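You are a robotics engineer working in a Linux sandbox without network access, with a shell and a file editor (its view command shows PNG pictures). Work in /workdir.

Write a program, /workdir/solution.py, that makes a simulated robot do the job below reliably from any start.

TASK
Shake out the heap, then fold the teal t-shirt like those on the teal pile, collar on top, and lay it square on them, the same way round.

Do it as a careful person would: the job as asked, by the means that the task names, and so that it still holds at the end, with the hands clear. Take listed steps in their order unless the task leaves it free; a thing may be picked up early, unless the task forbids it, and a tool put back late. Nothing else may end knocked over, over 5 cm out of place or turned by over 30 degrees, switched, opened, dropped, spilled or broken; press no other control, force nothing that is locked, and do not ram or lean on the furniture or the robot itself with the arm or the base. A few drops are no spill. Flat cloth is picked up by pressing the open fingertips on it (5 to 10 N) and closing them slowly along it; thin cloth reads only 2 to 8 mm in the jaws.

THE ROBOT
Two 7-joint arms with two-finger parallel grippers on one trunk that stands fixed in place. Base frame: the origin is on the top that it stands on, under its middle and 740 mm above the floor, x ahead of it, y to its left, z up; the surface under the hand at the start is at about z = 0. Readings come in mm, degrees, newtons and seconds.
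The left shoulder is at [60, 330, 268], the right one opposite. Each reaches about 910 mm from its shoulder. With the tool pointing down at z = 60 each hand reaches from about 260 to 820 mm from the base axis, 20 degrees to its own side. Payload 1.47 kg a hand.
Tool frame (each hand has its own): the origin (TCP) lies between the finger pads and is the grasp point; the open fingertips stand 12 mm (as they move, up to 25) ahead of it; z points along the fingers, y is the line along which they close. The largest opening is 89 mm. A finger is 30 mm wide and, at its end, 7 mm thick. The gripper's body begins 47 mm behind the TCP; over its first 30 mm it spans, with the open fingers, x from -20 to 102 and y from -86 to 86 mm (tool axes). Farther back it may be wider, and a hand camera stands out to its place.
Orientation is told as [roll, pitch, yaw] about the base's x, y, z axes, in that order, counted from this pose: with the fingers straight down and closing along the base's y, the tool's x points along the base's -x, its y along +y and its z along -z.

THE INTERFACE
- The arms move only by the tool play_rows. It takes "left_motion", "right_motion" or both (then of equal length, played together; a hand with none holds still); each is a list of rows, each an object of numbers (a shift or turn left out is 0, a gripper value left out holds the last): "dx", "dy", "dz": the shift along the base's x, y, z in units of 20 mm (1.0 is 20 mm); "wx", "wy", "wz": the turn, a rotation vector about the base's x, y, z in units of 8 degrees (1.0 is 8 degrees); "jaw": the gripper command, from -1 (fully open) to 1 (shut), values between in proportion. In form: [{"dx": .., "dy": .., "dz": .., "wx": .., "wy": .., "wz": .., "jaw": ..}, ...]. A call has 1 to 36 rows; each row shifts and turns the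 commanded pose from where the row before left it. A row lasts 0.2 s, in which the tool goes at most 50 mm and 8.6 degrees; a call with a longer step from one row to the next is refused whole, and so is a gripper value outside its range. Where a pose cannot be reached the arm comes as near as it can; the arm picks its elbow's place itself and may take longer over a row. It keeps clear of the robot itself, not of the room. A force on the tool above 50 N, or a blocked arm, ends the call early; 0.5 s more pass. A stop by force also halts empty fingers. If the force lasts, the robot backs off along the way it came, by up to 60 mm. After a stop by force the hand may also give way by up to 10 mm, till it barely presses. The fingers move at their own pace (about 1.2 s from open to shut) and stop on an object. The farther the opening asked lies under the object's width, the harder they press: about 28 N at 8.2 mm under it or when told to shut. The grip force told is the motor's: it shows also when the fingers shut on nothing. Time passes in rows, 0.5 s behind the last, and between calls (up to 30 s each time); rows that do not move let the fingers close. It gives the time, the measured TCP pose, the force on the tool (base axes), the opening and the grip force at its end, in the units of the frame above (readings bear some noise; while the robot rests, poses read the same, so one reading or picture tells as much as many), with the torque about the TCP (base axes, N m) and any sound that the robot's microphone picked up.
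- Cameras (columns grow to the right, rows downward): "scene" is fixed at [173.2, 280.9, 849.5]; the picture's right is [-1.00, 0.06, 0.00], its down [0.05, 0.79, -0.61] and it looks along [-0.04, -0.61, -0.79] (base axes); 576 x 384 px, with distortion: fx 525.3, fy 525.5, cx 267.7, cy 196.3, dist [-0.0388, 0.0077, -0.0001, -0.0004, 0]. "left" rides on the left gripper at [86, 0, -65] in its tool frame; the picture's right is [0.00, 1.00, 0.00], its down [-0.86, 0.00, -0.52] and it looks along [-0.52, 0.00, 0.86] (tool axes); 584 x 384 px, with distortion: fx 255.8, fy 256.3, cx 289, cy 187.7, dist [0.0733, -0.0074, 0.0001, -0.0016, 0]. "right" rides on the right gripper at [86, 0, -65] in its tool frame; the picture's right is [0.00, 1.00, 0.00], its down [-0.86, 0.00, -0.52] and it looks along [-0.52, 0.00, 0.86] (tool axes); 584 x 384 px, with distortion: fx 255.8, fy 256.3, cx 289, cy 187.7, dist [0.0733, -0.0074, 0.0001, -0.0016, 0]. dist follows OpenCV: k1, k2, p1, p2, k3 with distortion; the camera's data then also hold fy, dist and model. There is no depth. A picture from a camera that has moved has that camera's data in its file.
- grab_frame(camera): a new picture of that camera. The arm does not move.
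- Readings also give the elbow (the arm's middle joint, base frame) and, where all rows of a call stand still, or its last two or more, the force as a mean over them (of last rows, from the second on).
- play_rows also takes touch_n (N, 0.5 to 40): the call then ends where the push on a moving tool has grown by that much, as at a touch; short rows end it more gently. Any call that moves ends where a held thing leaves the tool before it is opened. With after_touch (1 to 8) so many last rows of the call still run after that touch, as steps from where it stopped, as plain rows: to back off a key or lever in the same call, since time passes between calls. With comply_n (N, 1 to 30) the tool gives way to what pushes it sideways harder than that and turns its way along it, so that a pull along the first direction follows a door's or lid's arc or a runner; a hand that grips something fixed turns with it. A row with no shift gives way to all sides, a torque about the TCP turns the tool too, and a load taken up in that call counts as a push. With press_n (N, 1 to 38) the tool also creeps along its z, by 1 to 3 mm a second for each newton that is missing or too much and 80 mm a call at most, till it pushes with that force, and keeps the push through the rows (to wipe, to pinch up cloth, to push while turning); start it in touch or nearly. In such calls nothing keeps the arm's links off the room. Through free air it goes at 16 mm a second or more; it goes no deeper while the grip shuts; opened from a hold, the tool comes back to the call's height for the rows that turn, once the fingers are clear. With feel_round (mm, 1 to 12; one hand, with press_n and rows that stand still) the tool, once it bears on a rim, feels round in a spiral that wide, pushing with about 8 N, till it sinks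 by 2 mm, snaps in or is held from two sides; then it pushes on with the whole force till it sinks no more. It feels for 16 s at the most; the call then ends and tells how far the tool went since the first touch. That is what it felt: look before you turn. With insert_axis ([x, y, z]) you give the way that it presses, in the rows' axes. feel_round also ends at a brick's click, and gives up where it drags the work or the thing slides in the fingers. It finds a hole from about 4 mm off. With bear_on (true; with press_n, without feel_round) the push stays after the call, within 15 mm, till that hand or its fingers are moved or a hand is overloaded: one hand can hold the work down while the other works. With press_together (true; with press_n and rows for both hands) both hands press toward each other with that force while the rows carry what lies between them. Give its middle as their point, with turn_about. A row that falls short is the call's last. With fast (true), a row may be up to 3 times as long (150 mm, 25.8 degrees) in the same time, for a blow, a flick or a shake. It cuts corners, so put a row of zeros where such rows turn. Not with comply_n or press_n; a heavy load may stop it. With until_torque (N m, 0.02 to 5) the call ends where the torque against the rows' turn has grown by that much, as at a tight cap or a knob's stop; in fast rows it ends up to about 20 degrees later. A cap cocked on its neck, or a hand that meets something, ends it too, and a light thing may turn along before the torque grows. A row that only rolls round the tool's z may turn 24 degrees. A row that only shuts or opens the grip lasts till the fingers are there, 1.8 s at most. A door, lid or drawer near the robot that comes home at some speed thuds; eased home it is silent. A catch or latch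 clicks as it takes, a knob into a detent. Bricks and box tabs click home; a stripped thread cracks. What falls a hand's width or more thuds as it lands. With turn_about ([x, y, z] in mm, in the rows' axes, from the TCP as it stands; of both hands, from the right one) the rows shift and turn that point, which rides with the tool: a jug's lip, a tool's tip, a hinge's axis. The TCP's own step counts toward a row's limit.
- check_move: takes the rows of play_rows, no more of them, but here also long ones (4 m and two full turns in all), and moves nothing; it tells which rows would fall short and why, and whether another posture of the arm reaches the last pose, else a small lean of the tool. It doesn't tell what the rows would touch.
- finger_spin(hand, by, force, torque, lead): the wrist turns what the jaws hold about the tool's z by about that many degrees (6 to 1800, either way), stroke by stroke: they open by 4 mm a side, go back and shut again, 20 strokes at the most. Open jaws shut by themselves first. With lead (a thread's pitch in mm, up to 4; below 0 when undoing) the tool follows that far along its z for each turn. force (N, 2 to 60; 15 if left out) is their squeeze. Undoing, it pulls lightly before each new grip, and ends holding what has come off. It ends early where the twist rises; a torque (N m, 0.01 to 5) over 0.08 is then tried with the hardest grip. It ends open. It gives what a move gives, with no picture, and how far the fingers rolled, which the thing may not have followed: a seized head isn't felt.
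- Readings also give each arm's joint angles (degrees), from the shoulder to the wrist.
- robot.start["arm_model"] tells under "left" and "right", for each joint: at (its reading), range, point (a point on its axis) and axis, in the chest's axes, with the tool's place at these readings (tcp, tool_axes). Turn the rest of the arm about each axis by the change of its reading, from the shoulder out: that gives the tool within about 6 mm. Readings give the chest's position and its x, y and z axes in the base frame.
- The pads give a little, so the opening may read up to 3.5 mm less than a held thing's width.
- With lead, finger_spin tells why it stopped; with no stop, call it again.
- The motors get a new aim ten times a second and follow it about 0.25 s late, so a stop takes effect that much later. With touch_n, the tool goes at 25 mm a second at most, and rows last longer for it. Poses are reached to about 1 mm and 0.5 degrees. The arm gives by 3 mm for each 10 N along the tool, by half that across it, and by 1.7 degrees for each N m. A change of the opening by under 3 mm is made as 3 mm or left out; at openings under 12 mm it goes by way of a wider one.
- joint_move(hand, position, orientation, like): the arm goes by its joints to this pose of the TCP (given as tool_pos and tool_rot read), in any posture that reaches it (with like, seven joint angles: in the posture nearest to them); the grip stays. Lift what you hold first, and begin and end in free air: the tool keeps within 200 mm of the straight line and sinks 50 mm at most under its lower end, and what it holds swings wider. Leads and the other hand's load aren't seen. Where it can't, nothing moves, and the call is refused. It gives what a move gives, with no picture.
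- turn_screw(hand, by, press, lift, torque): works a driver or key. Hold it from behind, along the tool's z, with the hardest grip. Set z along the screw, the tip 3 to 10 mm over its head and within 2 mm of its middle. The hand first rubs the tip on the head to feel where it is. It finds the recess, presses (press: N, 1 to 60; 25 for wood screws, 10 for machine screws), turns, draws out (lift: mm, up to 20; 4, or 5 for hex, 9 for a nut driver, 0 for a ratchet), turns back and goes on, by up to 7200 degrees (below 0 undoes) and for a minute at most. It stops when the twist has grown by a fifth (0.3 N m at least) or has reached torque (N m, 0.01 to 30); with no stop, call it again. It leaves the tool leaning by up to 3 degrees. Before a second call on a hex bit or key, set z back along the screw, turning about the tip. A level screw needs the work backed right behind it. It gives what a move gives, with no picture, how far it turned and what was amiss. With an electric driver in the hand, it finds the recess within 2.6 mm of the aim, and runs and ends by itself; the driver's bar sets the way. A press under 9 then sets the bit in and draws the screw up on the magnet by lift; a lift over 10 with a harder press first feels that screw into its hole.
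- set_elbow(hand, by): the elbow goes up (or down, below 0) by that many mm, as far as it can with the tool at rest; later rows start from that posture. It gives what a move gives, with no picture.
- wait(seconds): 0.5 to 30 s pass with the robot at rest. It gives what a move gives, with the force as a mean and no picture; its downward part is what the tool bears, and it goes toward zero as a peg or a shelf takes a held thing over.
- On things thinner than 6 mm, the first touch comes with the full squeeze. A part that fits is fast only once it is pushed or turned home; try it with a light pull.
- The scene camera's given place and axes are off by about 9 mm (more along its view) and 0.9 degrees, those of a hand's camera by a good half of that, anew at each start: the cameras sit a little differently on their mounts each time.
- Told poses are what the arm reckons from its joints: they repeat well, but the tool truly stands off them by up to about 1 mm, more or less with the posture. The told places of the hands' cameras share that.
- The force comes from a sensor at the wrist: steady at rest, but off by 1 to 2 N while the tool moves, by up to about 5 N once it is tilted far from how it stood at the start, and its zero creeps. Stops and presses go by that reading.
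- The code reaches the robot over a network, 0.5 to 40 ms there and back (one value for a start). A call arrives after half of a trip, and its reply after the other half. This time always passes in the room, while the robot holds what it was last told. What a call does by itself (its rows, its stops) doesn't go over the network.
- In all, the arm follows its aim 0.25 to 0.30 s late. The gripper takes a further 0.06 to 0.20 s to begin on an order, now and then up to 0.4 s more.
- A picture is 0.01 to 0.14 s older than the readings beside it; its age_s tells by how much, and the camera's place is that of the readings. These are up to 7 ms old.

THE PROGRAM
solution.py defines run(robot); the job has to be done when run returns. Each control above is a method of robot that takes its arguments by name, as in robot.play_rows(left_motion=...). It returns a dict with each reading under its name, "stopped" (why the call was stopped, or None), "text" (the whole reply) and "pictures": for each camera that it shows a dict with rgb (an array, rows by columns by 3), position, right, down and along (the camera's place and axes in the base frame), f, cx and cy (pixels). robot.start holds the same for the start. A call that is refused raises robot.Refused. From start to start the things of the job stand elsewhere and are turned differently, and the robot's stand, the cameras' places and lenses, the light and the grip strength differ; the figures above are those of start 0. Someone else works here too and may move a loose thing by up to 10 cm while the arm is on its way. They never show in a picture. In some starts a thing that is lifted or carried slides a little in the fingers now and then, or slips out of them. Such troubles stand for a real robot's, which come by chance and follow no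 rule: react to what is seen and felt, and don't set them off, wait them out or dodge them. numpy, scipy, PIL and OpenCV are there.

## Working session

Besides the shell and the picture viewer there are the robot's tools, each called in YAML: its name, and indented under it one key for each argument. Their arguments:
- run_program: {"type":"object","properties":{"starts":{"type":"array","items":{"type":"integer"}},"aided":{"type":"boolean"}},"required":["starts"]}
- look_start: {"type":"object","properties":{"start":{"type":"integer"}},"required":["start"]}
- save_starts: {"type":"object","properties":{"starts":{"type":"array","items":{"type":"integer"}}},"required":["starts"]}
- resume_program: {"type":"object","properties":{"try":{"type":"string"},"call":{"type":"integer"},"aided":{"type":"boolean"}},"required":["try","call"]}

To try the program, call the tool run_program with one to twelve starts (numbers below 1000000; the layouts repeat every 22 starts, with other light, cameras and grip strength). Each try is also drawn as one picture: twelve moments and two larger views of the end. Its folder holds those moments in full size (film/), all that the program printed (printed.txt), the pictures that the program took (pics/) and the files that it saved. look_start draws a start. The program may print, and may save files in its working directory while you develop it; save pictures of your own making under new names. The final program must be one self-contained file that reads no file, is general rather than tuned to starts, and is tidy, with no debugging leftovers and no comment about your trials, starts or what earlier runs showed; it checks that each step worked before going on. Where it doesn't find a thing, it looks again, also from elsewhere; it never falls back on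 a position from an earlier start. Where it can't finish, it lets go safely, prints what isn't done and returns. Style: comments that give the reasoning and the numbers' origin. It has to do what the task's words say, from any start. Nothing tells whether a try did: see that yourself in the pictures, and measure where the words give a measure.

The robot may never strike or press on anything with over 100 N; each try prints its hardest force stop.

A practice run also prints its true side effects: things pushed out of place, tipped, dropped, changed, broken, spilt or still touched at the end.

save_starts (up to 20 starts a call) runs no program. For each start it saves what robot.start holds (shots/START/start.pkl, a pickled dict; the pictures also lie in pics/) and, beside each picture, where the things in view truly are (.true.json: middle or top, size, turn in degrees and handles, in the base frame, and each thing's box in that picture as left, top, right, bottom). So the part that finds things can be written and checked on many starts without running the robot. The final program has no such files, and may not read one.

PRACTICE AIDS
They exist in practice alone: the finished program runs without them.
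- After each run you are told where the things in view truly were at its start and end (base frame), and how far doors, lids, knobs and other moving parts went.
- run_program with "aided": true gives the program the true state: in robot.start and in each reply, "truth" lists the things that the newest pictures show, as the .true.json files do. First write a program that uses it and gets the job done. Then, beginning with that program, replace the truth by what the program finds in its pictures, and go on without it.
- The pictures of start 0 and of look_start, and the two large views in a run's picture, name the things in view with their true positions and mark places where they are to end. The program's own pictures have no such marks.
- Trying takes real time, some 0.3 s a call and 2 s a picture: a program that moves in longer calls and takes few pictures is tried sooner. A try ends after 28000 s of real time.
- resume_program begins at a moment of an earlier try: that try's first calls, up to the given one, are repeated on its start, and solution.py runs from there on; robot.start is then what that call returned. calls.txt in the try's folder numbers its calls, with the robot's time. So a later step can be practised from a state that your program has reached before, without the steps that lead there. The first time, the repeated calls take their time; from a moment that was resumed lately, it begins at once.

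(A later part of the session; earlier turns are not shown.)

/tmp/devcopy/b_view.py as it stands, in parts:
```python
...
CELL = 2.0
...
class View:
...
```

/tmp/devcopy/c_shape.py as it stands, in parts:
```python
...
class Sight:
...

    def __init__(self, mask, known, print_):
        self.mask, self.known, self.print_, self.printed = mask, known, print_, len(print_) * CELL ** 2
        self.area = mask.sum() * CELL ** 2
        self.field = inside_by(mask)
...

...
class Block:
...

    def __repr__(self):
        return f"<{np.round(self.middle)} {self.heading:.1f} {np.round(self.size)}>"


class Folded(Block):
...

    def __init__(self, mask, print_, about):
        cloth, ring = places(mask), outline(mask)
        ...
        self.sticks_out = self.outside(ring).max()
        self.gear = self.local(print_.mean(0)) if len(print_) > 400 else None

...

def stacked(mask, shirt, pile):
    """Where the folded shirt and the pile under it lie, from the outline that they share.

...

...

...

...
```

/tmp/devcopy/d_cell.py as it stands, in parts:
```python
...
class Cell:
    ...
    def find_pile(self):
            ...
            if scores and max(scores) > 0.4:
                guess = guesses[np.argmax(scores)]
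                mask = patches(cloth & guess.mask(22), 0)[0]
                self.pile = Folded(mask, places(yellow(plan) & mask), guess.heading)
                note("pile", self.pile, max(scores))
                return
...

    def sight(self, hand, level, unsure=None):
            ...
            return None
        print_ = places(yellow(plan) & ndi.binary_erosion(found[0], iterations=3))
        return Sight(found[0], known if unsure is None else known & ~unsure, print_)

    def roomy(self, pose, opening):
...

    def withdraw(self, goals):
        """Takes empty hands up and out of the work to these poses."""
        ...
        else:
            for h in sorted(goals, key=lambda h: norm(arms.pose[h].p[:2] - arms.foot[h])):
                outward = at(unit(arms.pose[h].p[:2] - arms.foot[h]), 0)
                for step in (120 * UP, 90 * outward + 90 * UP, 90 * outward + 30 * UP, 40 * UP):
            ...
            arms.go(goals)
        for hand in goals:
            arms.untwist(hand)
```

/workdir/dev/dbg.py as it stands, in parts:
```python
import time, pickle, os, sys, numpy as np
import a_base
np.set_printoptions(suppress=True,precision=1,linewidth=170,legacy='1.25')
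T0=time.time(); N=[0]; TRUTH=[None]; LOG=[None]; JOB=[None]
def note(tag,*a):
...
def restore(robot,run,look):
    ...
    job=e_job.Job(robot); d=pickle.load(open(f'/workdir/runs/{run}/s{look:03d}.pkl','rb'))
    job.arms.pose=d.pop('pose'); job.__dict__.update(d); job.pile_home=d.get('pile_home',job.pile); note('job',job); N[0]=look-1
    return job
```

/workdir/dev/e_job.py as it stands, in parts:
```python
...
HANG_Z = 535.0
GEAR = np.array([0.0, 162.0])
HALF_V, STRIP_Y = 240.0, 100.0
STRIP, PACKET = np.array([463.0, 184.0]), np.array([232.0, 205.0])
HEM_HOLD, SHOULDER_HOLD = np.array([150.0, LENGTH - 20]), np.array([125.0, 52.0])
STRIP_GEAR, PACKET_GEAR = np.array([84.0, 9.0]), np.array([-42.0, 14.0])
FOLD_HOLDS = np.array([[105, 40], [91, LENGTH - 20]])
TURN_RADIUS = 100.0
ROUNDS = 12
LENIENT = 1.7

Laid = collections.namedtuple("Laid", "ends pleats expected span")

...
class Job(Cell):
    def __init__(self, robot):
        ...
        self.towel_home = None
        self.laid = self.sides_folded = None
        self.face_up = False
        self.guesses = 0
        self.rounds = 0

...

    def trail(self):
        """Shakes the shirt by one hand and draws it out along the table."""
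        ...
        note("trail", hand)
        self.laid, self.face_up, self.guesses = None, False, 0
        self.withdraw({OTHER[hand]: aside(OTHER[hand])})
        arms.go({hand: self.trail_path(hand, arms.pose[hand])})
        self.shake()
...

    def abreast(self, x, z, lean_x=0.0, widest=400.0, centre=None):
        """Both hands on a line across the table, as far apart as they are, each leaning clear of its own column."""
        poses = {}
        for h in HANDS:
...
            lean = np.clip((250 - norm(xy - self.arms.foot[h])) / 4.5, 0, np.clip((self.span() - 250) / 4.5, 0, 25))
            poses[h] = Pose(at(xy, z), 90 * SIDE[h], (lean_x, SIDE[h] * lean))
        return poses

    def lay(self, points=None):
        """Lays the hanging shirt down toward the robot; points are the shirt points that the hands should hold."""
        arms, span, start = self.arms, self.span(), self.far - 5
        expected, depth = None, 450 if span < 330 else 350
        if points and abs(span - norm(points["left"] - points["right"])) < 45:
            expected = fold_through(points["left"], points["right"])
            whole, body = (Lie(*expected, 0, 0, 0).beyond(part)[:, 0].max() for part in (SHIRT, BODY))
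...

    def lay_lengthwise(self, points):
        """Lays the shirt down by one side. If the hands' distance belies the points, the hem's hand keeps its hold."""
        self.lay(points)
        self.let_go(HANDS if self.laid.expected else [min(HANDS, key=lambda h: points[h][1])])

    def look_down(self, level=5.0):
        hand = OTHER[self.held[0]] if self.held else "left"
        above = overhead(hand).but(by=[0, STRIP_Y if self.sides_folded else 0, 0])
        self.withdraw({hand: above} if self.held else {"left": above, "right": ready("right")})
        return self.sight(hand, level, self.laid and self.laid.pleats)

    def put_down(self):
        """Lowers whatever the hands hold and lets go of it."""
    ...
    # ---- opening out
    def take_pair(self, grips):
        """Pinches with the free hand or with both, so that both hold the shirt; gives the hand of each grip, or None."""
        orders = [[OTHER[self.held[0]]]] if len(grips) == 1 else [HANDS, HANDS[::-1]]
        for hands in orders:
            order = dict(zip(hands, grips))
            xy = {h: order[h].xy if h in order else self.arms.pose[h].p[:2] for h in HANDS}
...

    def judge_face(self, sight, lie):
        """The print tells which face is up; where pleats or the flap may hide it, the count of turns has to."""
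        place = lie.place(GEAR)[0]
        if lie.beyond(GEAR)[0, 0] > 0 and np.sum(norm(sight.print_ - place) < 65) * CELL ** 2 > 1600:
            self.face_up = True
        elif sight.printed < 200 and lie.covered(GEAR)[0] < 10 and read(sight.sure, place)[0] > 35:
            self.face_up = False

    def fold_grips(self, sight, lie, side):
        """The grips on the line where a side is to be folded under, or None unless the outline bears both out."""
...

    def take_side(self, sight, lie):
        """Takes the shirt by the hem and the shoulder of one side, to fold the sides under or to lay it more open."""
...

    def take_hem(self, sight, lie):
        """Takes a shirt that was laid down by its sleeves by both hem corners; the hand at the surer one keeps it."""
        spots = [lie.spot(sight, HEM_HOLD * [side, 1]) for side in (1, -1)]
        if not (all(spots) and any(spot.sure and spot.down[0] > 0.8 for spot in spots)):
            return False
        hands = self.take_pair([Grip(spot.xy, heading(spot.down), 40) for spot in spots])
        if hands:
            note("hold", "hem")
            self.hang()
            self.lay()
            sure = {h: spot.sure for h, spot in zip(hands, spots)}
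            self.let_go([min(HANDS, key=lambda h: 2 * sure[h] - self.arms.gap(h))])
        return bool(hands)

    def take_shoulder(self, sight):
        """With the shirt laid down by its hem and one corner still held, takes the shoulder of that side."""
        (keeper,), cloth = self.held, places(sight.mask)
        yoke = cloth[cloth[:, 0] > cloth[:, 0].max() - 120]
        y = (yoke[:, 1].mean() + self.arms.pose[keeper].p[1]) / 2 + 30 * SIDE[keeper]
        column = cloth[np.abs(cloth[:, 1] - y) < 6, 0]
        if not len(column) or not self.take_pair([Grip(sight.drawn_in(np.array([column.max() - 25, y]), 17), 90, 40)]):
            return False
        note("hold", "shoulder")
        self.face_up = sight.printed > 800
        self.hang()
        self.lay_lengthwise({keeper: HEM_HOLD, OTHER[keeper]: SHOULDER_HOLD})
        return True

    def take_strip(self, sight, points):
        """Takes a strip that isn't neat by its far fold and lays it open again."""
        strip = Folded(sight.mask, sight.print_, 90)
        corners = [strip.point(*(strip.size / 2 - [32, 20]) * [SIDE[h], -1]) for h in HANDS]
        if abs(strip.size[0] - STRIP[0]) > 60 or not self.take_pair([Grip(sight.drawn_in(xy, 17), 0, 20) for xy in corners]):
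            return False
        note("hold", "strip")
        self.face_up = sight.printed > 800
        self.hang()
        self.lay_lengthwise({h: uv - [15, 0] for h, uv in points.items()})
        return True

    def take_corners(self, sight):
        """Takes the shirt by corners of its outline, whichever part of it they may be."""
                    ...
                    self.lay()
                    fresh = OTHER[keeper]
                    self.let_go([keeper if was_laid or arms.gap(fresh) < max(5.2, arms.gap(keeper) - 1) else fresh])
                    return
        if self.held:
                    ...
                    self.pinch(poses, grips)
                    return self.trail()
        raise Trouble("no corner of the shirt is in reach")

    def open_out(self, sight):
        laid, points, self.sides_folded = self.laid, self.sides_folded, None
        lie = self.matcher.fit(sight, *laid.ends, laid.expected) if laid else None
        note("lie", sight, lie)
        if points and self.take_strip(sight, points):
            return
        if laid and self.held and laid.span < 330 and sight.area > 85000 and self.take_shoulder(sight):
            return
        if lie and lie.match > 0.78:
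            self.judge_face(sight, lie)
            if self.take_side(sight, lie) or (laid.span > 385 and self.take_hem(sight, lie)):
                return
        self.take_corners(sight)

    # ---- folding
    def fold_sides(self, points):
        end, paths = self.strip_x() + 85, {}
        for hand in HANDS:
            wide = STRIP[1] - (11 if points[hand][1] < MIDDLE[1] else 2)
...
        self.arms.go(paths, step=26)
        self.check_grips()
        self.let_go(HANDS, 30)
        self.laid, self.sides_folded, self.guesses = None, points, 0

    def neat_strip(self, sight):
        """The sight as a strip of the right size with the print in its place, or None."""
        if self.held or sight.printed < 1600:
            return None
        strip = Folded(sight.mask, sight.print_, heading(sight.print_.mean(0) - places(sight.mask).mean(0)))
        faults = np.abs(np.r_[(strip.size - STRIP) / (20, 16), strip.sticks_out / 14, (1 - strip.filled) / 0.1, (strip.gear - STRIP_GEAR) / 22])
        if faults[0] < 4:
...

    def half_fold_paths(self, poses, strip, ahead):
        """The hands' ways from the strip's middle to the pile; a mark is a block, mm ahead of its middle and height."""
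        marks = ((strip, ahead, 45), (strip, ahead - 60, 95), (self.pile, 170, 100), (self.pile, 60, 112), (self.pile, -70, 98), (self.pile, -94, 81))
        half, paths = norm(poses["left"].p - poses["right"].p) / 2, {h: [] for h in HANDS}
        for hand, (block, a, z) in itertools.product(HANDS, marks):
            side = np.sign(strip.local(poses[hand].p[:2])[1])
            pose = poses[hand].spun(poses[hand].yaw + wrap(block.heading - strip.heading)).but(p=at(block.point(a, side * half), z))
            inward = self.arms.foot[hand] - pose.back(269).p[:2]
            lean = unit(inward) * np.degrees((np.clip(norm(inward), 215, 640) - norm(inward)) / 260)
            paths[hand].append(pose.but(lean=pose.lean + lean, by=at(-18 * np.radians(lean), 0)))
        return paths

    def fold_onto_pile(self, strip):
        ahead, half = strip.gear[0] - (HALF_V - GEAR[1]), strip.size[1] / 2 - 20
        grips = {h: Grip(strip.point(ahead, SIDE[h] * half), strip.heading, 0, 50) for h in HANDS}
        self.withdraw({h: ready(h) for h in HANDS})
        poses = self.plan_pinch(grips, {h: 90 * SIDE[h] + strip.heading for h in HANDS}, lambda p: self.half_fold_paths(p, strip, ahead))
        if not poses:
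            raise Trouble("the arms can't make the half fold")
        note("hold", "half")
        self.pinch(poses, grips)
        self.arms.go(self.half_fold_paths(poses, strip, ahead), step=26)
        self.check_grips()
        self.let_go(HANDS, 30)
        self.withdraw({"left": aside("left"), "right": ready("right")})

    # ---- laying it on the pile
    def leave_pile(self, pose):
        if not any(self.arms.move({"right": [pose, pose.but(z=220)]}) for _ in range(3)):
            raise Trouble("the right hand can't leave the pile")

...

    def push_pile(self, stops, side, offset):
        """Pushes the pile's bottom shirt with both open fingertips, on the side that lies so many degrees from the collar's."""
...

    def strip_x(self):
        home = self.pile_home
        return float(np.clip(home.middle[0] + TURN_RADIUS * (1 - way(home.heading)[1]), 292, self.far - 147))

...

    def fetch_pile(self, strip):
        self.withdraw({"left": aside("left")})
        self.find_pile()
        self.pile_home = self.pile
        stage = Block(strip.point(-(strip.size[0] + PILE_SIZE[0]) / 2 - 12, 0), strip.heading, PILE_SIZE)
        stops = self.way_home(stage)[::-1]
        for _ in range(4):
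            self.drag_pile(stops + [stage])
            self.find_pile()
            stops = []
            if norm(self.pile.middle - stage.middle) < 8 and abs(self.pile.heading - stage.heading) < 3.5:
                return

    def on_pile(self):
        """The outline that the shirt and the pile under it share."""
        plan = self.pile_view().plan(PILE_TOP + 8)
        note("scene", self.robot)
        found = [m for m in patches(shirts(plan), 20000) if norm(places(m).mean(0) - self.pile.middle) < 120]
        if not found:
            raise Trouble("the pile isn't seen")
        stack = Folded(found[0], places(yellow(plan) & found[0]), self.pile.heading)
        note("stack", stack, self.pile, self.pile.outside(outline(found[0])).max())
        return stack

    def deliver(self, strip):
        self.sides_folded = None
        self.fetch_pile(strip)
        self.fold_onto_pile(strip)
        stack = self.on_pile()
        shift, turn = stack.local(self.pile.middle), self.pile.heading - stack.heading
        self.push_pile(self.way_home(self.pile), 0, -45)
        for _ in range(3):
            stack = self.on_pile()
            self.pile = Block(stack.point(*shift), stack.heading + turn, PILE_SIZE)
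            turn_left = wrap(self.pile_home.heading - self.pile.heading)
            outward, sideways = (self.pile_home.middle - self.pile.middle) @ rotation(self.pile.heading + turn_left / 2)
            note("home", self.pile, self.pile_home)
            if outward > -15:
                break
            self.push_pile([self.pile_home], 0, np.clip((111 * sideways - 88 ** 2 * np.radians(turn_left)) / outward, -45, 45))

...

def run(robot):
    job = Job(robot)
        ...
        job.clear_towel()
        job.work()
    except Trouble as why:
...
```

View /workdir/pics/a.png

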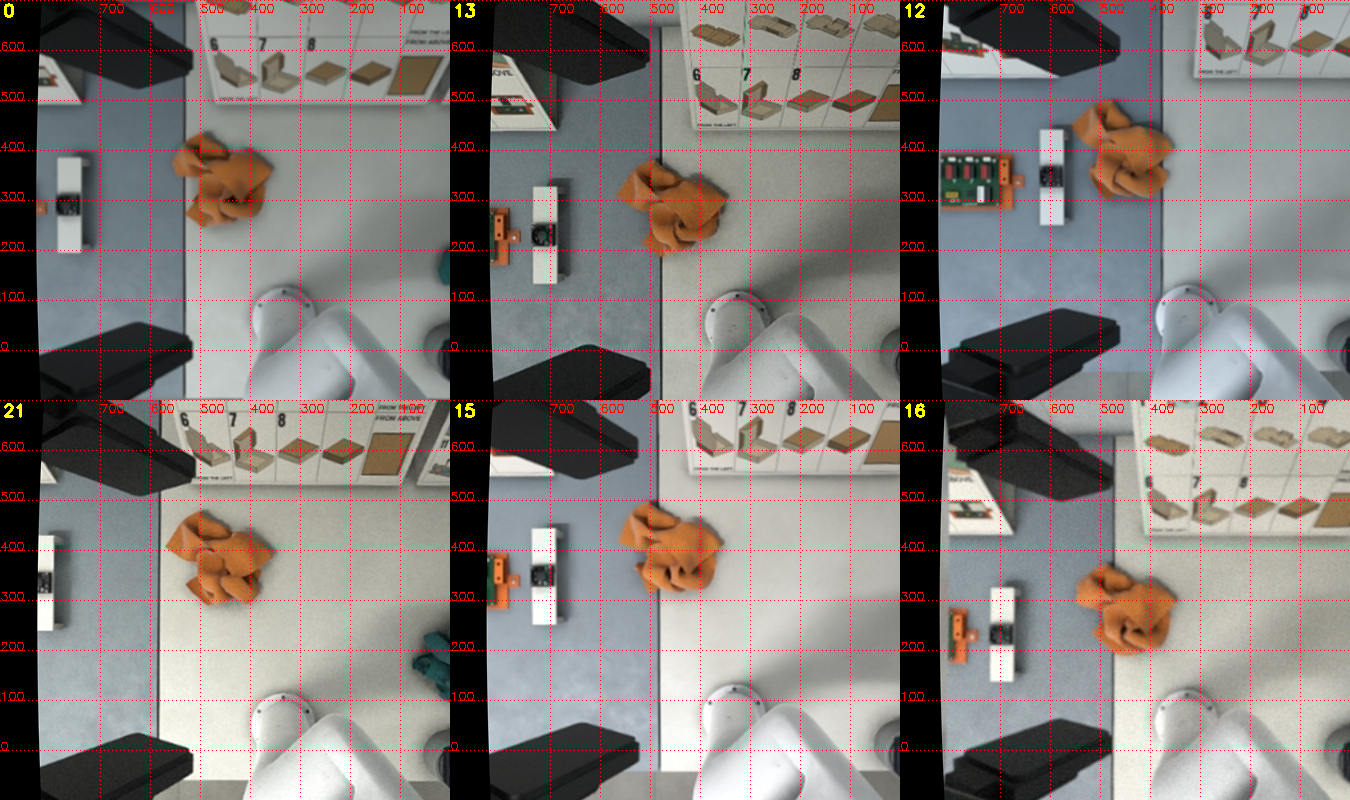

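```bash
cd /workdir/dev; python - <<'E'
s=open('c_shape.py').read()
s=s[:s.index("def stacked")].rstrip()+"\n"
s=s.replace('''    def __init__(self, mask, known, print_):
        self.mask, self.known, self.print_, self.printed = mask, known, print_, len(print_) * CELL ** 2
''','''    def __init__(self, mask, known, gear, print_):
        self.mask, self.known, self.gear, self.print_, self.printed = mask, known, gear, print_, len(print_) * CELL ** 2
''')
s=s.replace('''    def __repr__(self):
        return f"<{np.round(self.middle)} {self.heading:.1f} {np.round(self.size)}>"
''','''    def fitted(self, field):
        """The rectangle of this size whose edges best follow an outline."""
        def miss(n):
            return read(field, along(self.moved(n[:2], n[2]).corners()))

        n = least_squares(miss, np.zeros(3), loss="cauchy", f_scale=4, diff_step=None, x_scale=[1, 1, 0.5]).x
        return self.moved(n[:2], n[2])

    def __repr__(self):
        return f"<{np.round(self.middle)} {self.heading:.1f} {np.round(self.size)}>"
''')
s=s.replace("def __init__(self, mask, print_, about):","def __init__(self, mask, gear, about):").replace("self.gear = self.local(print_.mean(0)) if len(print_) > 400 else None","self.gear = self.local(gear.mean(0)) if len(gear) > 400 else None")
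open('c_shape.py','w').write(s)

s=open('d_cell.py').read()
s=s.replace('''                guess = guesses[np.argmax(scores)]
                mask = patches(cloth & guess.mask(22), 0)[0]
                self.pile = Folded(mask, places(yellow(plan) & mask), guess.heading)
''','''                self.pile = guesses[np.argmax(scores)].fitted(inside_by(ndi.binary_fill_holes(cloth)))
''')
s=s.replace('''        print_ = places(yellow(plan) & ndi.binary_erosion(found[0], iterations=3))
        return Sight(found[0], known if unsure is None else known & ~unsure, print_)
''','''        inner = ndi.binary_erosion(found[0], iterations=3)
        light = plan[..., 0] > 1.8 * np.median(plan[found[0], 0])
        return Sight(found[0], known if unsure is None else known & ~unsure, places(inner & yellow(plan)), places(inner & light & ~teal(plan)))
''')
old=s[s.index("        else:\n            for h in sorted(goals"):s.index("        for hand in goals:\n            arms.untwist")]
s=s.replace(old,'''        else:
            waiting = sorted(goals, key=lambda h: -norm(arms.pose[h].p[:2] - arms.foot[h]))
            for hand in 3 * waiting:
                if hand in waiting and self.get_clear(hand):
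                    waiting.remove(hand)
            if waiting:
                raise Trouble(f"the {waiting[0]} arm can't get clear")
            arms.go(goals)
''')
s=s.replace('''    def withdraw(self, goals):''','''    def get_clear(self, hand):
        """Frees a hand that can't go straight home: some step off the cloth, then by the joints."""
        arms = self.arms
        outward, own_side = at(unit(arms.pose[hand].p[:2] - arms.foot[hand]), 0), at([0, SIDE[hand]], 0)
        for step in (120 * UP, 90 * outward + 90 * UP, 150 * own_side + 30 * UP, 90 * outward + 30 * UP, 40 * UP):
            if arms.pose[hand].p[2] < 160 and arms.can({hand: arms.pose[hand].but(by=step)}):
                arms.move({hand: arms.pose[hand].but(by=step)})
        return arms.swing(hand, ready(hand))

    def withdraw(self, goals):''')
open('d_cell.py','w').write(s)
E
cat > t_pile.py <<'E'
import sys,pickle,glob; sys.path.insert(0,'/workdir/dev')
from e_job import *
np.set_printoptions(suppress=True,precision=1)
j=Job.__new__(Job)
for f,prior in [(f'025_start{k}/v009',None) for k in (0,5,8,12,13,15,16,17,18,19,20,21)]+[('035_start21/v018',1),('035_start21/v019',1),('033_start21/v018',1),('032_start21/v019',1)]:
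    c,t,m=pickle.load(open(f'/workdir/runs/{f}.pkl','rb')); T=[(q['centre'][:2],q['yaw']+90) for q in t if q['name'].startswith('folded')]
    j.pile=Block(T[0][0],0,PILE_SIZE) if prior else None
    j.pile_view=lambda s:View(c,m); j.find_pile(); print(f,j.pile,T)
E
python t_pile.py
```

```text
025_start0/v009 <[  89. -527.] 4.4 [222. 197.]> [([84.0, -526.0], 6.0), ([96.0, -517.0], 4.0)]
025_start5/v009 <[ 279. -423.] 22.9 [222. 197.]> [([280.0, -420.0], 24.0), ([288.0, -411.0], 22.0)]
025_start8/v009 <[ 152. -528.] 0.4 [222. 197.]> [([149.0, -527.0], 3.0), ([159.0, -521.0], 0.0)]
025_start12/v009 <[ 217. -572.] 6.1 [222. 197.]> [([214.0, -569.0], 9.0), ([225.0, -558.0], 6.0)]
025_start13/v009 <[ 106. -546.] 30.2 [222. 197.]> [([101.0, -546.0], 32.0), ([106.0, -538.0], 30.0)]
025_start15/v009 <[ 236. -500.] -5.5 [222. 197.]> [([235.0, -498.0], -3.0), ([244.0, -498.0], -6.0)]
025_start16/v009 <[ 137. -535.] 3.4 [222. 197.]> [([131.0, -534.0], 5.0), ([144.0, -526.0], 3.0)]
025_start17/v009 <[ 179. -575.] -27.9 [222. 197.]> [([179.0, -574.0], -25.0), ([189.0, -569.0], -28.0)]
025_start18/v009 <[ 235. -541.] -33.1 [222. 197.]> [([238.0, -542.0], -30.0), ([248.0, -539.0], -33.0)]
025_start19/v009 <[  73. -552.] 2.6 [222. 197.]> [([67.0, -551.0], 5.0), ([79.0, -543.0], 2.0)]
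025_start20/v009 <[ 292. -422.] -4.5 [222. 197.]> [([294.0, -419.0], -3.0), ([303.0, -419.0], -5.0)]
025_start21/v009 <[ 286. -467.] 19.2 [222. 197.]> [([287.0, -464.0], 21.0), ([295.0, -453.0], 18.0)]
035_start21/v018 <[ 303. -360.] 87.5 [222. 197.]> [([302.0, -360.0], 89.0), ([299.0, -351.0], 86.0)]
035_start21/v019 <[ 303. -374.] 86.9 [222. 197.]> [([302.0, -374.0], 89.0), ([300.0, -366.0], 86.0)]
033_start21/v018 <[ 325. -371.] 0.2 [222. 197.]> [([325.0, -372.0], 3.0), ([333.0, -370.0], 1.0)]
032_start21/v019 <[ 300. -164.] -2.1 [222. 197.]> [([299.0, -165.0], 0.0), ([308.0, -162.0], -2.0)]
```

```bash
cd /workdir/dev; python - <<'E'
s=open('e_job.py').read()
def rep(a,b,n=1):
    global s
    assert s.count(a)>=1,a
    s=s.replace(a,b)
def between(a,b,new):
    global s
    i,j=s.index(a),s.index(b); s=s[:i]+new+s[j:]
between("HALF_V, STRIP_Y","Laid =",'''HALF_V, STRIP_Y = 240.0, 100.0
STRIP = np.array([463.0, 196.0])
HEM_HOLD, SHOULDER_HOLD = np.array([150.0, LENGTH - 20]), np.array([125.0, 52.0])
STRIP_GEAR, PACKET_GEAR = np.array([90.0, 5.0]), np.array([-42.0, 5.0])
FOLD_HOLDS = np.array([[110, 42], [97, LENGTH - 20]])
TURN_RADIUS = 100.0
ROUNDS = 20
LENIENT = 1.0

''')
rep("        self.guesses = 0\n        self.rounds = 0","        self.guesses = self.flips = 0\n        self.rounds = 0\n        self.pile_home, self.pile_away = None, False")
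rep("self.laid, self.face_up, self.guesses = None, False, 0\n        self.withdraw({OTHER","self.laid, self.face_up, self.guesses, self.flips = None, False, 0, 0\n        self.withdraw({OTHER")
between("    def abreast","    def lay(self",'''    def abreast(self, x, z, lean_x=0.0, widest=400.0, centre=None):
        """Both hands on a line across the table, as far apart as they are, each leaning clear of its own column."""
        poses = {}
        for h in HANDS:
            xy = np.array([x, np.clip((centre or self.centre_y()) + SIDE[h] * self.span() / 2, -widest, widest)])
            inward = self.arms.foot[h] - xy
            lean = np.clip((250 - norm(inward)) / 4.5, 0, np.clip((self.span() - 250) / 4.5, 0, 25))
            poses[h] = Pose(at(xy, z), 90 * SIDE[h], lean * unit(inward) + [lean_x, 0])
        return poses

''')
rep('if points and abs(span - norm(points["left"] - points["right"])) < 45:','if points and -85 < span - norm(points["left"] - points["right"]) < 45:')
between("    def judge_face","    def fold_grips",'''    def judge_face(self, sight, lie):
        """The print tells which face is up; where pleats or the flap may hide it, the count of turns has to."""
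        place = lie.place(PRINT)[0]
        if lie.beyond(PRINT)[0, 0] > 0 and np.sum(norm(sight.print_ - place) < 85) * CELL ** 2 > 700:
            self.face_up = True
        elif sight.printed < 200 and lie.covered(PRINT)[0] < 10 and read(sight.sure, place)[0] > 35:
            self.face_up = False

''')
rep("GEAR = np.array([0.0, 162.0])","GEAR_V, PRINT = 162.0, np.array([0.0, 185.0])")
rep("(HALF_V - GEAR[1])","(HALF_V - GEAR_V)")
between("    def take_side","    def take_hem",'''    def side_grips(self, sight, lie, side, by_hem):
        """Grips at a side's shoulder and, unless a hand holds it already, at its hem."""
        spots = [lie.spot(sight, uv * [side, 1]) for uv in [SHOULDER_HOLD, HEM_HOLD][:2 - by_hem]]
        if not spots[0] or not (spots[0].sure or self.laid.expected):
            return None
        grips = [Grip(spot.xy, heading(spot.outward), 40) for spot in spots if spot and spot.sure or spot is spots[0]]
        if len(grips) < len(spots):
            cloth = places(sight.field > 17)
            cloth = cloth[(cloth - grips[0].xy) @ spots[0].outward > -90]
            xy = cloth[(cloth @ (spots[0].down + 0.4 * spots[0].outward)).argmax()]
            if not 320 < norm(xy - grips[0].xy) < 440:
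                return None
            grips.append(Grip(xy, heading(xy - grips[0].xy) + 90, 20))
        return grips

    def take_side(self, sight, lie):
        """Takes the shirt by the hem and the shoulder of one side, to fold the sides under or to lay it more open."""
        far_side = max((1, -1), key=lambda s: lie.beyond([s * 100, 240])[0, 0])
        outward, down = (lie.direction(np.array([far_side * 150, 240]), step) for step in ([far_side, 0], [0, 1]))
        lengthwise = outward[0] > 0.75 and down[1] < 0
        grips = lengthwise and self.fold_grips(sight, lie, far_side)
        if grips and self.take_pair(grips, HANDS):
            smooth = lie.match > 0.935 - 0.01 * self.flips
            note("hold", "fold" if self.face_up and smooth else "flip")
            self.hang()
            self.fold_sides() if self.face_up and smooth else self.lay_lengthwise(FOLD_HOLDS)
            return True
        for side in (far_side, -far_side):
            by_hem = self.held == ["right"] and norm(lie.crease()[1] - HEM_HOLD * [side, 1]) < 90
            grips = (by_hem or lengthwise and side == far_side) and self.side_grips(sight, lie, side, by_hem)
            if grips and self.take_pair(grips, HANDS[:len(grips)]):
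                note("hold", "side", len(grips))
                self.hang()
                self.lay_lengthwise([SHOULDER_HOLD, HEM_HOLD])
                return True
        return False

''')
between("    def lay_lengthwise","    def look_down",'''    def lay_lengthwise(self, points):
        """Lays the shirt down by one side. If the hands' distance belies the points, the hem's hand keeps its hold."""
        self.lay(points)
        self.flips += 1
        self.let_go(HANDS if self.laid.expected else ["left"])

    def lay_and_keep(self, hand):
        """Lays the shirt down and keeps hold with one hand; at the hem that has to be the right one."""
        self.lay()
        self.let_go(["left" if self.laid.span < 330 else OTHER[hand]])

''')
rep('norm(points["left"] - points["right"])','norm(points[0] - points[1])'); rep('fold_through(points["left"], points["right"])','fold_through(*points)')
rep('''    def take_pair(self, grips):''','''    def take_pair(self, grips, hands=None):''')
rep('''        for hands in orders:
''','''        for hands in [hands] if hands else orders:
''')
between("    def take_hem","    def take_shoulder",'''    def take_hem(self, sight, lie):
        """Takes a shirt that was laid down by its sleeves by both hem corners."""
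        spots = [lie.spot(sight, HEM_HOLD * [side, 1]) for side in (1, -1)]
        if not (all(spots) and any(spot.sure for spot in spots) and all(spot.down[0] > 0.8 for spot in spots)):
            return False
        for grips in ([Grip(spot.xy, heading(spot.down), 40) for spot in spots],
                      [Grip(spot.xy - 6 * spot.down, heading(spot.outward), 40, 46) for spot in spots]):
            if self.take_pair(grips):
                note("hold", "hem")
                self.hang()
                self.lay_and_keep("right")
                return True
        return False

''')
between("    def take_shoulder","    def take_corners",'''    def take_shoulder(self, sight):
        """With the shirt laid down by its hem and the right corner still held, takes the shoulder of that side."""
        cloth = places(sight.mask)
        yoke = cloth[cloth[:, 0] > cloth[:, 0].max() - 120]
        y = (yoke[:, 1].mean() + self.arms.pose["right"].p[1]) / 2 - 30
        column = cloth[np.abs(cloth[:, 1] - y) < 6, 0]
        if not len(column) or not self.take_pair([Grip(sight.drawn_in(np.array([column.max() - 22, y]), 17), 90, 40)]):
            return False
        note("hold", "shoulder")
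        self.face_up = sight.printed > 800
        self.hang()
        self.lay_lengthwise([SHOULDER_HOLD, HEM_HOLD])
        return True

    def take_strip(self, sight):
        """Takes a strip that isn't neat by its far fold and lays it open again."""
        strip = Folded(sight.mask, sight.gear, 90)
        corners = [strip.point(*(strip.size / 2 - [32, 20]) * [SIDE[h], -1]) for h in HANDS]
        if abs(strip.size[0] - STRIP[0]) > 60 or not self.take_pair([Grip(sight.drawn_in(xy, 17), 0, 20) for xy in corners], HANDS):
            return False
        note("hold", "strip")
        self.face_up = sight.printed > 800
        self.hang()
        self.lay_lengthwise(FOLD_HOLDS - [15, 0])
        return True

''')
rep('''                    self.lay()
                    fresh = OTHER[keeper]
                    self.let_go([keeper if was_laid or arms.gap(fresh) < max(5.2, arms.gap(keeper) - 1) else fresh])
''','''                    fresh = OTHER[keeper]
                    self.lay_and_keep(fresh if was_laid or arms.gap(fresh) < max(5.2, arms.gap(keeper) - 1) else keeper)
''')
rep('''                    self.lay()
                    self.let_go(hands[1:])
''','''                    self.lay_and_keep(hands[0])
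''')
between("    def open_out","    def neat_strip",'''    def open_out(self, sight):
        laid, was_strip, self.sides_folded = self.laid, self.sides_folded, False
        lie = self.matcher.fit(sight, *laid.ends, laid.expected) if laid else None
        note("lie", sight, lie)
        if was_strip and self.take_strip(sight):
            return
        if laid and self.held and laid.span < 330 and sight.area > 85000 and self.take_shoulder(sight):
            return
        if lie and lie.match > (0.7 if laid.expected else 0.76) and self.flips < 9:
            self.judge_face(sight, lie)
            if self.take_side(sight, lie) or (laid.span > 385 and self.take_hem(sight, lie)):
                return
        self.take_corners(sight)

    # ---- folding
    def fold_sides(self):
        end, paths = self.strip_x() + STRIP[1] / 2 - 7, {}
        for hand, wide in zip(HANDS, STRIP[1] - np.array([11, 2])):
            marks = ((end - 18, 450), (end - 18, 385), (end - wide, wide + 31), (end - wide + 50, wide - 24), (end - 23, 62, -20), (end, 38, -25))
            paths[hand] = [self.abreast(*mark, centre=STRIP_Y)[hand] for mark in marks]
        self.arms.go(paths, step=26)
        self.check_grips()
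        self.let_go(HANDS, 30)
        self.laid, self.sides_folded, self.guesses, self.flips = None, True, 0, 0

''')
rep("self.laid = self.sides_folded = None","self.laid, self.sides_folded = None, False")
rep('''        if self.held or sight.printed < 1600:
            return None
        strip = Folded(sight.mask, sight.print_, heading(sight.print_.mean(0) - places(sight.mask).mean(0)))
''','''        strip = Folded(sight.mask, sight.gear, 90)
        if not self.sides_folded or strip.gear is None:
            return None
''')
rep("strip.sticks_out / 14, (1 - strip.filled) / 0.1, (strip.gear - STRIP_GEAR) / 22]","strip.sticks_out / 17, (1 - strip.filled) / 0.07, (strip.gear - STRIP_GEAR) / 28]")
between("    def half_fold_paths","    # ---- laying it",'''    def half_fold_paths(self, poses, strip, ahead):
        """The hands' ways from the strip's middle to the pile; a mark is a block, mm ahead of its middle and height."""
        marks = ((strip, ahead, 45), (strip, ahead - 60, 95), (self.pile, 170, 100), (self.pile, 60, 100), (self.pile, -20, 90), (self.pile, -94, 81))
        half, paths = norm(poses["left"].p - poses["right"].p) / 2, {h: [] for h in HANDS}
        for hand, (block, a, z) in itertools.product(HANDS, marks):
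            pose = poses[hand].but(p=at(block.point(a, SIDE[hand] * half), z), yaw=poses[hand].yaw + block.heading - strip.heading)
            inward = self.arms.foot[hand] - pose.back(269).p[:2]
            lean = unit(inward) * np.degrees((np.clip(norm(inward), 215, 630) - norm(inward)) / 260)
            paths[hand].append(pose.but(lean=pose.lean + lean, by=at(-18 * np.radians(lean), 0)))
        return paths

    def fold_onto_pile(self, strip):
        arms, ahead, half = self.arms, strip.gear[0] - (HALF_V - GEAR_V), strip.size[1] / 2 - 20
        grips = {h: Grip(strip.point(ahead, SIDE[h] * half), strip.heading, 0, 50) for h in HANDS}
        self.withdraw({h: ready(h) for h in HANDS})
        poses = self.plan_pinch(grips, {h: 180 * SIDE[h] for h in HANDS}, lambda p: self.half_fold_paths(p, strip, ahead))
        if not poses:
            raise Trouble("the arms can't make the half fold")
        note("hold", "half")
        self.pinch(poses, grips)
        paths = self.half_fold_paths(poses, strip, ahead)
        if not arms.move(paths, step=20):
            arms.go({h: [pose.but(lean=pose.lean - [0, 14 * SIDE[h]]) for pose in (arms.pose[h], paths[h][-1])] for h in HANDS}, step=20)
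        self.check_grips()
        self.let_go(HANDS, 30)
        raised = {h: arms.pose[h].back(35) for h in HANDS}
        arms.move({"left": [raised["left"], raised["left"].but(by=[0, 220, 30])], "right": [raised["right"], raised["right"].back(50)]})
        self.withdraw({"left": aside("left"), "right": ready("right")})

''')
rep("292, self.far - 147))","292, self.far - 150))")
between("    def fetch_pile","def run(",'''    def fetch_pile(self, strip):
        self.withdraw({"left": aside("left")})
        self.find_pile()
        self.pile_home, self.pile_away = self.pile, True
        stage = Block(strip.point(-(strip.size[0] + PILE_SIZE[0]) / 2 - 16, 0), strip.heading, PILE_SIZE)
        stops = self.way_home(stage)[::-1]
        for _ in range(4):
            self.drag_pile(stops + [stage])
            self.find_pile()
            stops = []
            if np.all(np.abs(stage.local(self.pile.middle)) < [12, 6]) and abs(self.pile.heading - stage.heading) < 4:
                return
        raise Trouble("the pile doesn't come to lie in line with the shirt")

    def stack(self):
        """The outline that the shirt and the pile under it share, and how far it reaches over the pile's."""
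        plan = self.pile_view().plan(PILE_TOP + 8)
        found = [m for m in patches(shirts(plan), 20000) if norm(places(m).mean(0) - self.pile.middle) < 120]
        if not found:
            raise Trouble("the pile isn't seen")
        stack = Folded(found[0], places(yellow(plan) & found[0]), self.pile.heading)
        note("stack", stack, self.pile, self.pile.outside(outline(found[0])).max())
        return stack, self.pile.outside(outline(found[0])).max()

    def push_home(self, stack):
        """Pushes the pile, with the shirt on it, back to where it lay."""
        home, shift, turn = self.pile_home, stack.local(self.pile.middle), self.pile.heading - stack.heading
        self.push_pile(self.way_home(self.pile), -45)
        for _ in range(4):
            stack, _ = self.stack()
            self.pile = Block(stack.point(*shift), stack.heading + turn, PILE_SIZE)
            to_turn = home.heading - self.pile.heading
            outward, sideways = (home.middle - self.pile.middle) @ rotation(self.pile.heading + to_turn / 2)
            note("home", self.pile, home)
            if outward > -15:
                break
            self.push_pile([home], np.clip((111 * sideways - 88 ** 2 * np.radians(to_turn)) / outward, -45, 45))
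        if norm(self.pile.middle - home.middle) > 45 or abs(self.pile.heading - home.heading) > 25:
            raise Trouble("the pile isn't back in its place")

    def start_over(self):
        """Holds the shirt up, if it lies on the pile, while the other hand drags the pile back."""
        arms, grips = self.arms, {"left": Grip(self.pile.point(70, 0), self.pile.heading, 20, level=PILE_TOP + 30)}
        self.withdraw({"left": ready("left"), "right": aside("right")})
        high = Pose([300, 170, 600], 90, (0, -40))
        poses = self.plan_pinch(grips, {"left": 180}, lambda p: {"left": [p["left"].but(z=300), high]})
        if not poses:
            raise Trouble("the shirt on the pile is out of reach")
        arms.go({"left": approach(poses["left"])}, {"left": grips["left"].opening})
        arms.play({"left": [{}] * 20 + [{"jaw": 1}, {}]}, press_n=5)
        arms.go({"left": [poses["left"].but(z=300), high]})
        self.find_pile()
        stops = self.way_home(self.pile) if self.pile.heading > 60 else []
        for _ in range(3):
            self.drag_pile(stops + [self.pile_home])
            self.find_pile()
            stops = []
            if norm(self.pile.middle - self.pile_home.middle) < 15:
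                break
        self.pile_away, self.held = False, ["left"]
        self.check_grips()
        self.trail([])

    def deliver(self, strip):
        """Folds the strip in half onto the pile; gives the stack's outline if it is neat."""
        self.sides_folded = False
        self.fetch_pile(strip)
        self.fold_onto_pile(strip)
        stack, overhang = self.stack()
        note("scene", self.robot)
        if stack.gear is None or overhang > 24 * LENIENT or np.any(np.abs(stack.gear - PACKET_GEAR) > [22, 35]):
            raise Trouble("the shirt doesn't lie square on the pile")
        return stack

    def work(self):
        for self.rounds in range(ROUNDS):
            try:
                if self.pile_away:
                    self.start_over()
                sight = self.look_down()
                if sight is None:
                    raise Trouble("the shirt isn't seen")
                strip = self.neat_strip(sight)
                if strip:
                    note("lie", sight, None)
                    return self.deliver(strip)
                self.open_out(sight)
            except Trouble as why:
                note("trouble", why)
                self.put_down()
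        raise Trouble("the shirt didn't come to lie folded on the pile")


''')
rep("        job.work()\n","        job.push_home(job.work())\n")
between("    def push_pile","    def strip_x",'''    def push_pile(self, stops, offset):
        """Pushes the pile's bottom shirt at its collar's end with both open fingertips, so far to the side."""
        def pose(block, off=0.0):
            return Pose(at(block.point(PILE_SIZE[0] / 2 + 19 + off, offset), 20), block.heading - 360, -20 * way(block.heading))

        note("push", self.pile, stops[-1], float(offset))
        self.arms.go({"right": [pose(self.pile, 40).but(z=220), pose(self.pile, 40)]}, {"right": OPEN})
        self.arms.go({"right": [pose(block) for block in [self.pile] + stops]}, step=10)
        self.pile = stops[-1]
        self.leave_pile(pose(self.pile, 20))

''')
rep("    def trail(self):","    def trail(self, lift):")
rep("arms.go({hand: self.trail_path(hand, arms.pose[hand])})","arms.go({hand: self.trail_path(hand, arms.pose[hand])[0 if lift else 2:]})")
rep("self.trail([])","self.trail(lift=False)"); rep("return self.trail()","return self.trail(lift=True)")
open('e_job.py','w').write(s)
s=open('dbg.py').read()
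s=s.replace("job.pile_home=d.get('pile_home',job.pile);","job.pile_home=d.get('pile_home') or job.pile; job.pile=Block(job.pile.middle,job.pile.heading,job.pile.size);").replace("import a_base\n","import a_base\nfrom c_shape import Block\n")
open('dbg.py','w').write(s)
E
cat > t_open.py <<'E'
"""replays the decisions of the present code on saved looks: t_open.py run starts"""
import sys,pickle,glob,os,re; sys.path.insert(0,'/workdir/dev')
os.makedirs('/tmp/m_start0',exist_ok=True); os.chdir('/tmp/m_start0')
import a_base,mock,e_job
from e_job import *
np.set_printoptions(suppress=True,precision=0,legacy='1.25')
M=Matcher(); e_job.Matcher=lambda:M
for st in sys.argv[2].split(','):
    d=f'/workdir/runs/{sys.argv[1]}_start{st}'; log=open(d+'/log.txt').read()
    for f in sorted(glob.glob(d+'/l0*.pkl')):
        n=int(f[-7:-4]); ev=[]
        a_base.HOOK[0]=lambda t,*a:ev.append((t,a))
        R=mock.Mock(int(st)%22,[f'{d}/v{n:03d}.pkl']); j=Job(R); S=pickle.load(open(f'{d}/s{n:03d}.pkl','rb')); j.arms.pose=S.pop('pose'); j.__dict__.update(S); j.pile_home=j.pile
        if not j.laid: continue
        if 'OLD' in os.environ and not j.laid.expected and re.search(r'# hold (shoulder|side|flip)',re.split(r'\nlook %d '%(n-1),log)[1].split('\nlook ')[0]) and j.laid.span>315:
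            j.laid=j.laid._replace(expected=fold_through(SHOULDER_HOLD,HEM_HOLD) if j.held==['right'] else fold_through(HEM_HOLD,SHOULDER_HOLD)); held=j.held; 
        sp=j.laid.span; s=j.sight(OTHER[j.held[0]] if j.held else 'left',5.0,j.laid.pleats)
        try: j.open_out(s)
        except Trouble as w: ev.append(('hold',('T',str(w))))
        was=re.findall(r'# hold (\w+)',re.split(r'\nlook %d '%n,log)[1].split('\nlook ')[0])
        lie=[a[1] for t,a in ev if t=='lie'][0]
        print(st,n,'span',int(sp),'area',int(s.area/1000),'print',int(s.printed),'m',round(lie.match,2),'was',was,'now',[a for t,a in ev if t=='hold'],[{h[0]:p.p[:2].astype(int).tolist() for h,p in a[0].items()} for t,a in ev if t=='pinch'])
E
OLD=1 python t_open.py 025 0,13,16,17,18,19,8,12,5,15,20,21 2>&1 | tail -120
```

```text
0 14 span 394 area 42 print 0 m 0.54 was [] now [] [{'l': [275, -64]}]
0 16 span 462 area 114 print 0 m 0.92 was [] now [] [{'l': [473, 123]}]
0 17 span 493 area 115 print 432 m 0.9 was [] now [('hem',)] [{'r': [448, -142], 'l': [442, 144]}]
0 18 span 292 area 112 print 0 m 0.77 was ['shoulder'] now [('shoulder',)] [{'l': [414, -92]}]
0 19 span 349 area 102 print 5088 m 0.77 was [] now [] [{'l': [407, 194]}]
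0 20 span 509 area 51 print 0 m 0.51 was [] now [] [{'l': [337, -109]}]
0 22 span 430 area 109 print 3060 m 0.88 was ['hem'] now [('hem',)] [{'r': [432, -75], 'l': [312, 196]}]
0 23 span 318 area 125 print 0 m 0.85 was ['shoulder'] now [('shoulder',)] [{'l': [402, -115]}]
13 14 span 428 area 64 print 636 m 0.75 was [] now [] [{'l': [307, -6]}]
13 16 span 541 area 96 print 0 m 0.85 was [] now [] [{'l': [414, 112]}]
13 17 span 493 area 115 print 0 m 0.92 was [] now [('hem',)] [{'r': [389, -164], 'l': [402, 130]}]
13 18 span 305 area 110 print 0 m 0.85 was ['shoulder'] now [('shoulder',)] [{'r': [380, -115]}]
13 19 span 388 area 97 print 2608 m 0.82 was [] now [] [{'r': [375, -168], 'l': [104, 182]}]
13 20 span 524 area 69 print 0 m 0.64 was [] now [] [{'l': [318, 134]}]
13 22 span 502 area 53 print 0 m 0.62 was [] now [] [{'l': [313, -46]}]
16 14 span 440 area 108 print 0 m 0.92 was [] now [] [{'r': [400, -102]}]
16 15 span 479 area 109 print 0 m 0.88 was ['hem'] now [('hem',)] [{'r': [395, -89], 'l': [358, 202]}]
16 16 span 294 area 114 print 0 m 0.88 was ['shoulder'] now [('shoulder',)] [{'l': [384, -99]}]
16 17 span 366 area 109 print 2824 m 0.8 was [] now [('side', 2)] [{'l': [268, 212], 'r': [280, -122]}]
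16 19 span 548 area 72 print 0 m 0.7 was [] now [] [{'l': [342, -138]}]
16 21 span 422 area 112 print 5872 m 0.91 was [] now [] [{'r': [419, -77]}]
16 22 span 446 area 116 print 0 m 0.94 was ['hem'] now [('hem',)] [{'r': [394, -114], 'l': [383, 179]}]
16 23 span 296 area 117 print 6568 m 0.89 was ['shoulder'] now [('shoulder',)] [{'r': [372, -104]}]
17 14 span 432 area 66 print 5120 m 0.7 was [] now [] [{'r': [381, -13]}]
17 15 span 327 area 107 print 3200 m 0.72 was ['shoulder'] now [('shoulder',)] [{'l': [370, -77]}]
17 16 span 327 area 101 print 0 m 0.66 was ['shoulder'] now [('shoulder',)] [{'l': [336, -84]}]
17 17 span 328 area 98 print 5600 m 0.72 was ['shoulder'] now [('shoulder',)] [{'l': [298, -70]}]
17 18 span 320 area 63 print 0 m 0.56 was [] now [] [{'l': [320, 3]}]
17 20 span 361 area 77 print 2252 m 0.87 was [] now [] [{'r': [419, 118]}]
17 21 span 261 area 121 print 0 m 0.77 was ['shoulder'] now [('shoulder',)] [{'l': [416, -65]}]
17 22 span 362 area 134 print 5920 m 0.88 was [] now [] [{'r': [510, 12], 'l': [317, 289]}]
17 23 span 379 area 139 print 0 m 0.89 was ['flip'] now [] [{'l': [500, -124]}]
18 14 span 446 area 91 print 0 m 0.78 was [] now [] [{'r': [483, -107]}]
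18 15 span 478 area 97 print 0 m 0.78 was [] now [('hem',)] [{'r': [482, -94], 'l': [430, 134]}]
18 16 span 371 area 102 print 0 m 0.81 was [] now [] [{'r': [457, 164]}]
18 17 span 316 area 123 print 6116 m 0.85 was ['shoulder'] now [('shoulder',)] [{'l': [414, -128]}]
18 18 span 338 area 105 print 0 m 0.81 was [] now [] [{'l': [493, 121]}]
18 20 span 479 area 61 print 0 m 0.67 was [] now [] [{'l': [405, -53]}]
18 22 span 453 area 92 print 4544 m 0.79 was [] now [] [{'l': [494, 94]}]
18 23 span 465 area 121 print 0 m 0.94 was [] now [('hem',)] [{'r': [475, -171], 'l': [490, 127]}]
19 14 span 428 area 128 print 3324 m 0.95 was ['hem'] now [('hem',)] [{'r': [390, -110], 'l': [380, 181]}]
19 15 span 293 area 125 print 0 m 0.89 was ['shoulder'] now [('shoulder',)] [{'r': [388, -109]}]
19 16 span 345 area 113 print 5808 m 0.8 was [] now [] [{'r': [393, -165]}]
19 17 span 497 area 68 print 0 m 0.72 was [] now [] [{'l': [287, 87]}]
19 18 span 407 area 108 print 0 m 0.89 was ['hem'] now [('hem',)] [{'r': [347, -175], 'l': [384, 124]}]
19 19 span 307 area 131 print 0 m 0.9 was ['shoulder'] now [('shoulder',)] [{'l': [400, -111]}]
19 20 span 368 area 119 print 2876 m 0.86 was ['side'] now [('side', 2)] [{'l': [276, 232], 'r': [302, -130]}]
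Traceback (most recent call last):
  File "/workdir/dev/t_open.py", line 18, in <module>
    try: j.open_out(s)
         ~~~~~~~~~~^^^
  File "/workdir/dev/e_job.py", line 368, in open_out
    if self.take_side(sight, lie) or (laid.span > 385 and self.take_hem(sight, lie)):
       ~~~~~~~~~~~~~~^^^^^^^^^^^^
  File "/workdir/dev/e_job.py", line 265, in take_side
    self.fold_sides() if self.face_up and smooth else self.lay_lengthwise(FOLD_HOLDS)
                                                      ~~~~~~~~~~~~~~~~~~~^^^^^^^^^^^^
  File "/workdir/dev/e_job.py", line 169, in lay_lengthwise
    self.lay(points)
    ~~~~~~~~^^^^^^^^
  File "/workdir/dev/e_job.py", line 146, in lay
    if points and -85 < span - norm(points[0] - points[1]) < 45:
       ^^^^^^
ValueError: The truth value of an array with more than one element is ambiguous. Use a.any() or a.all()
```

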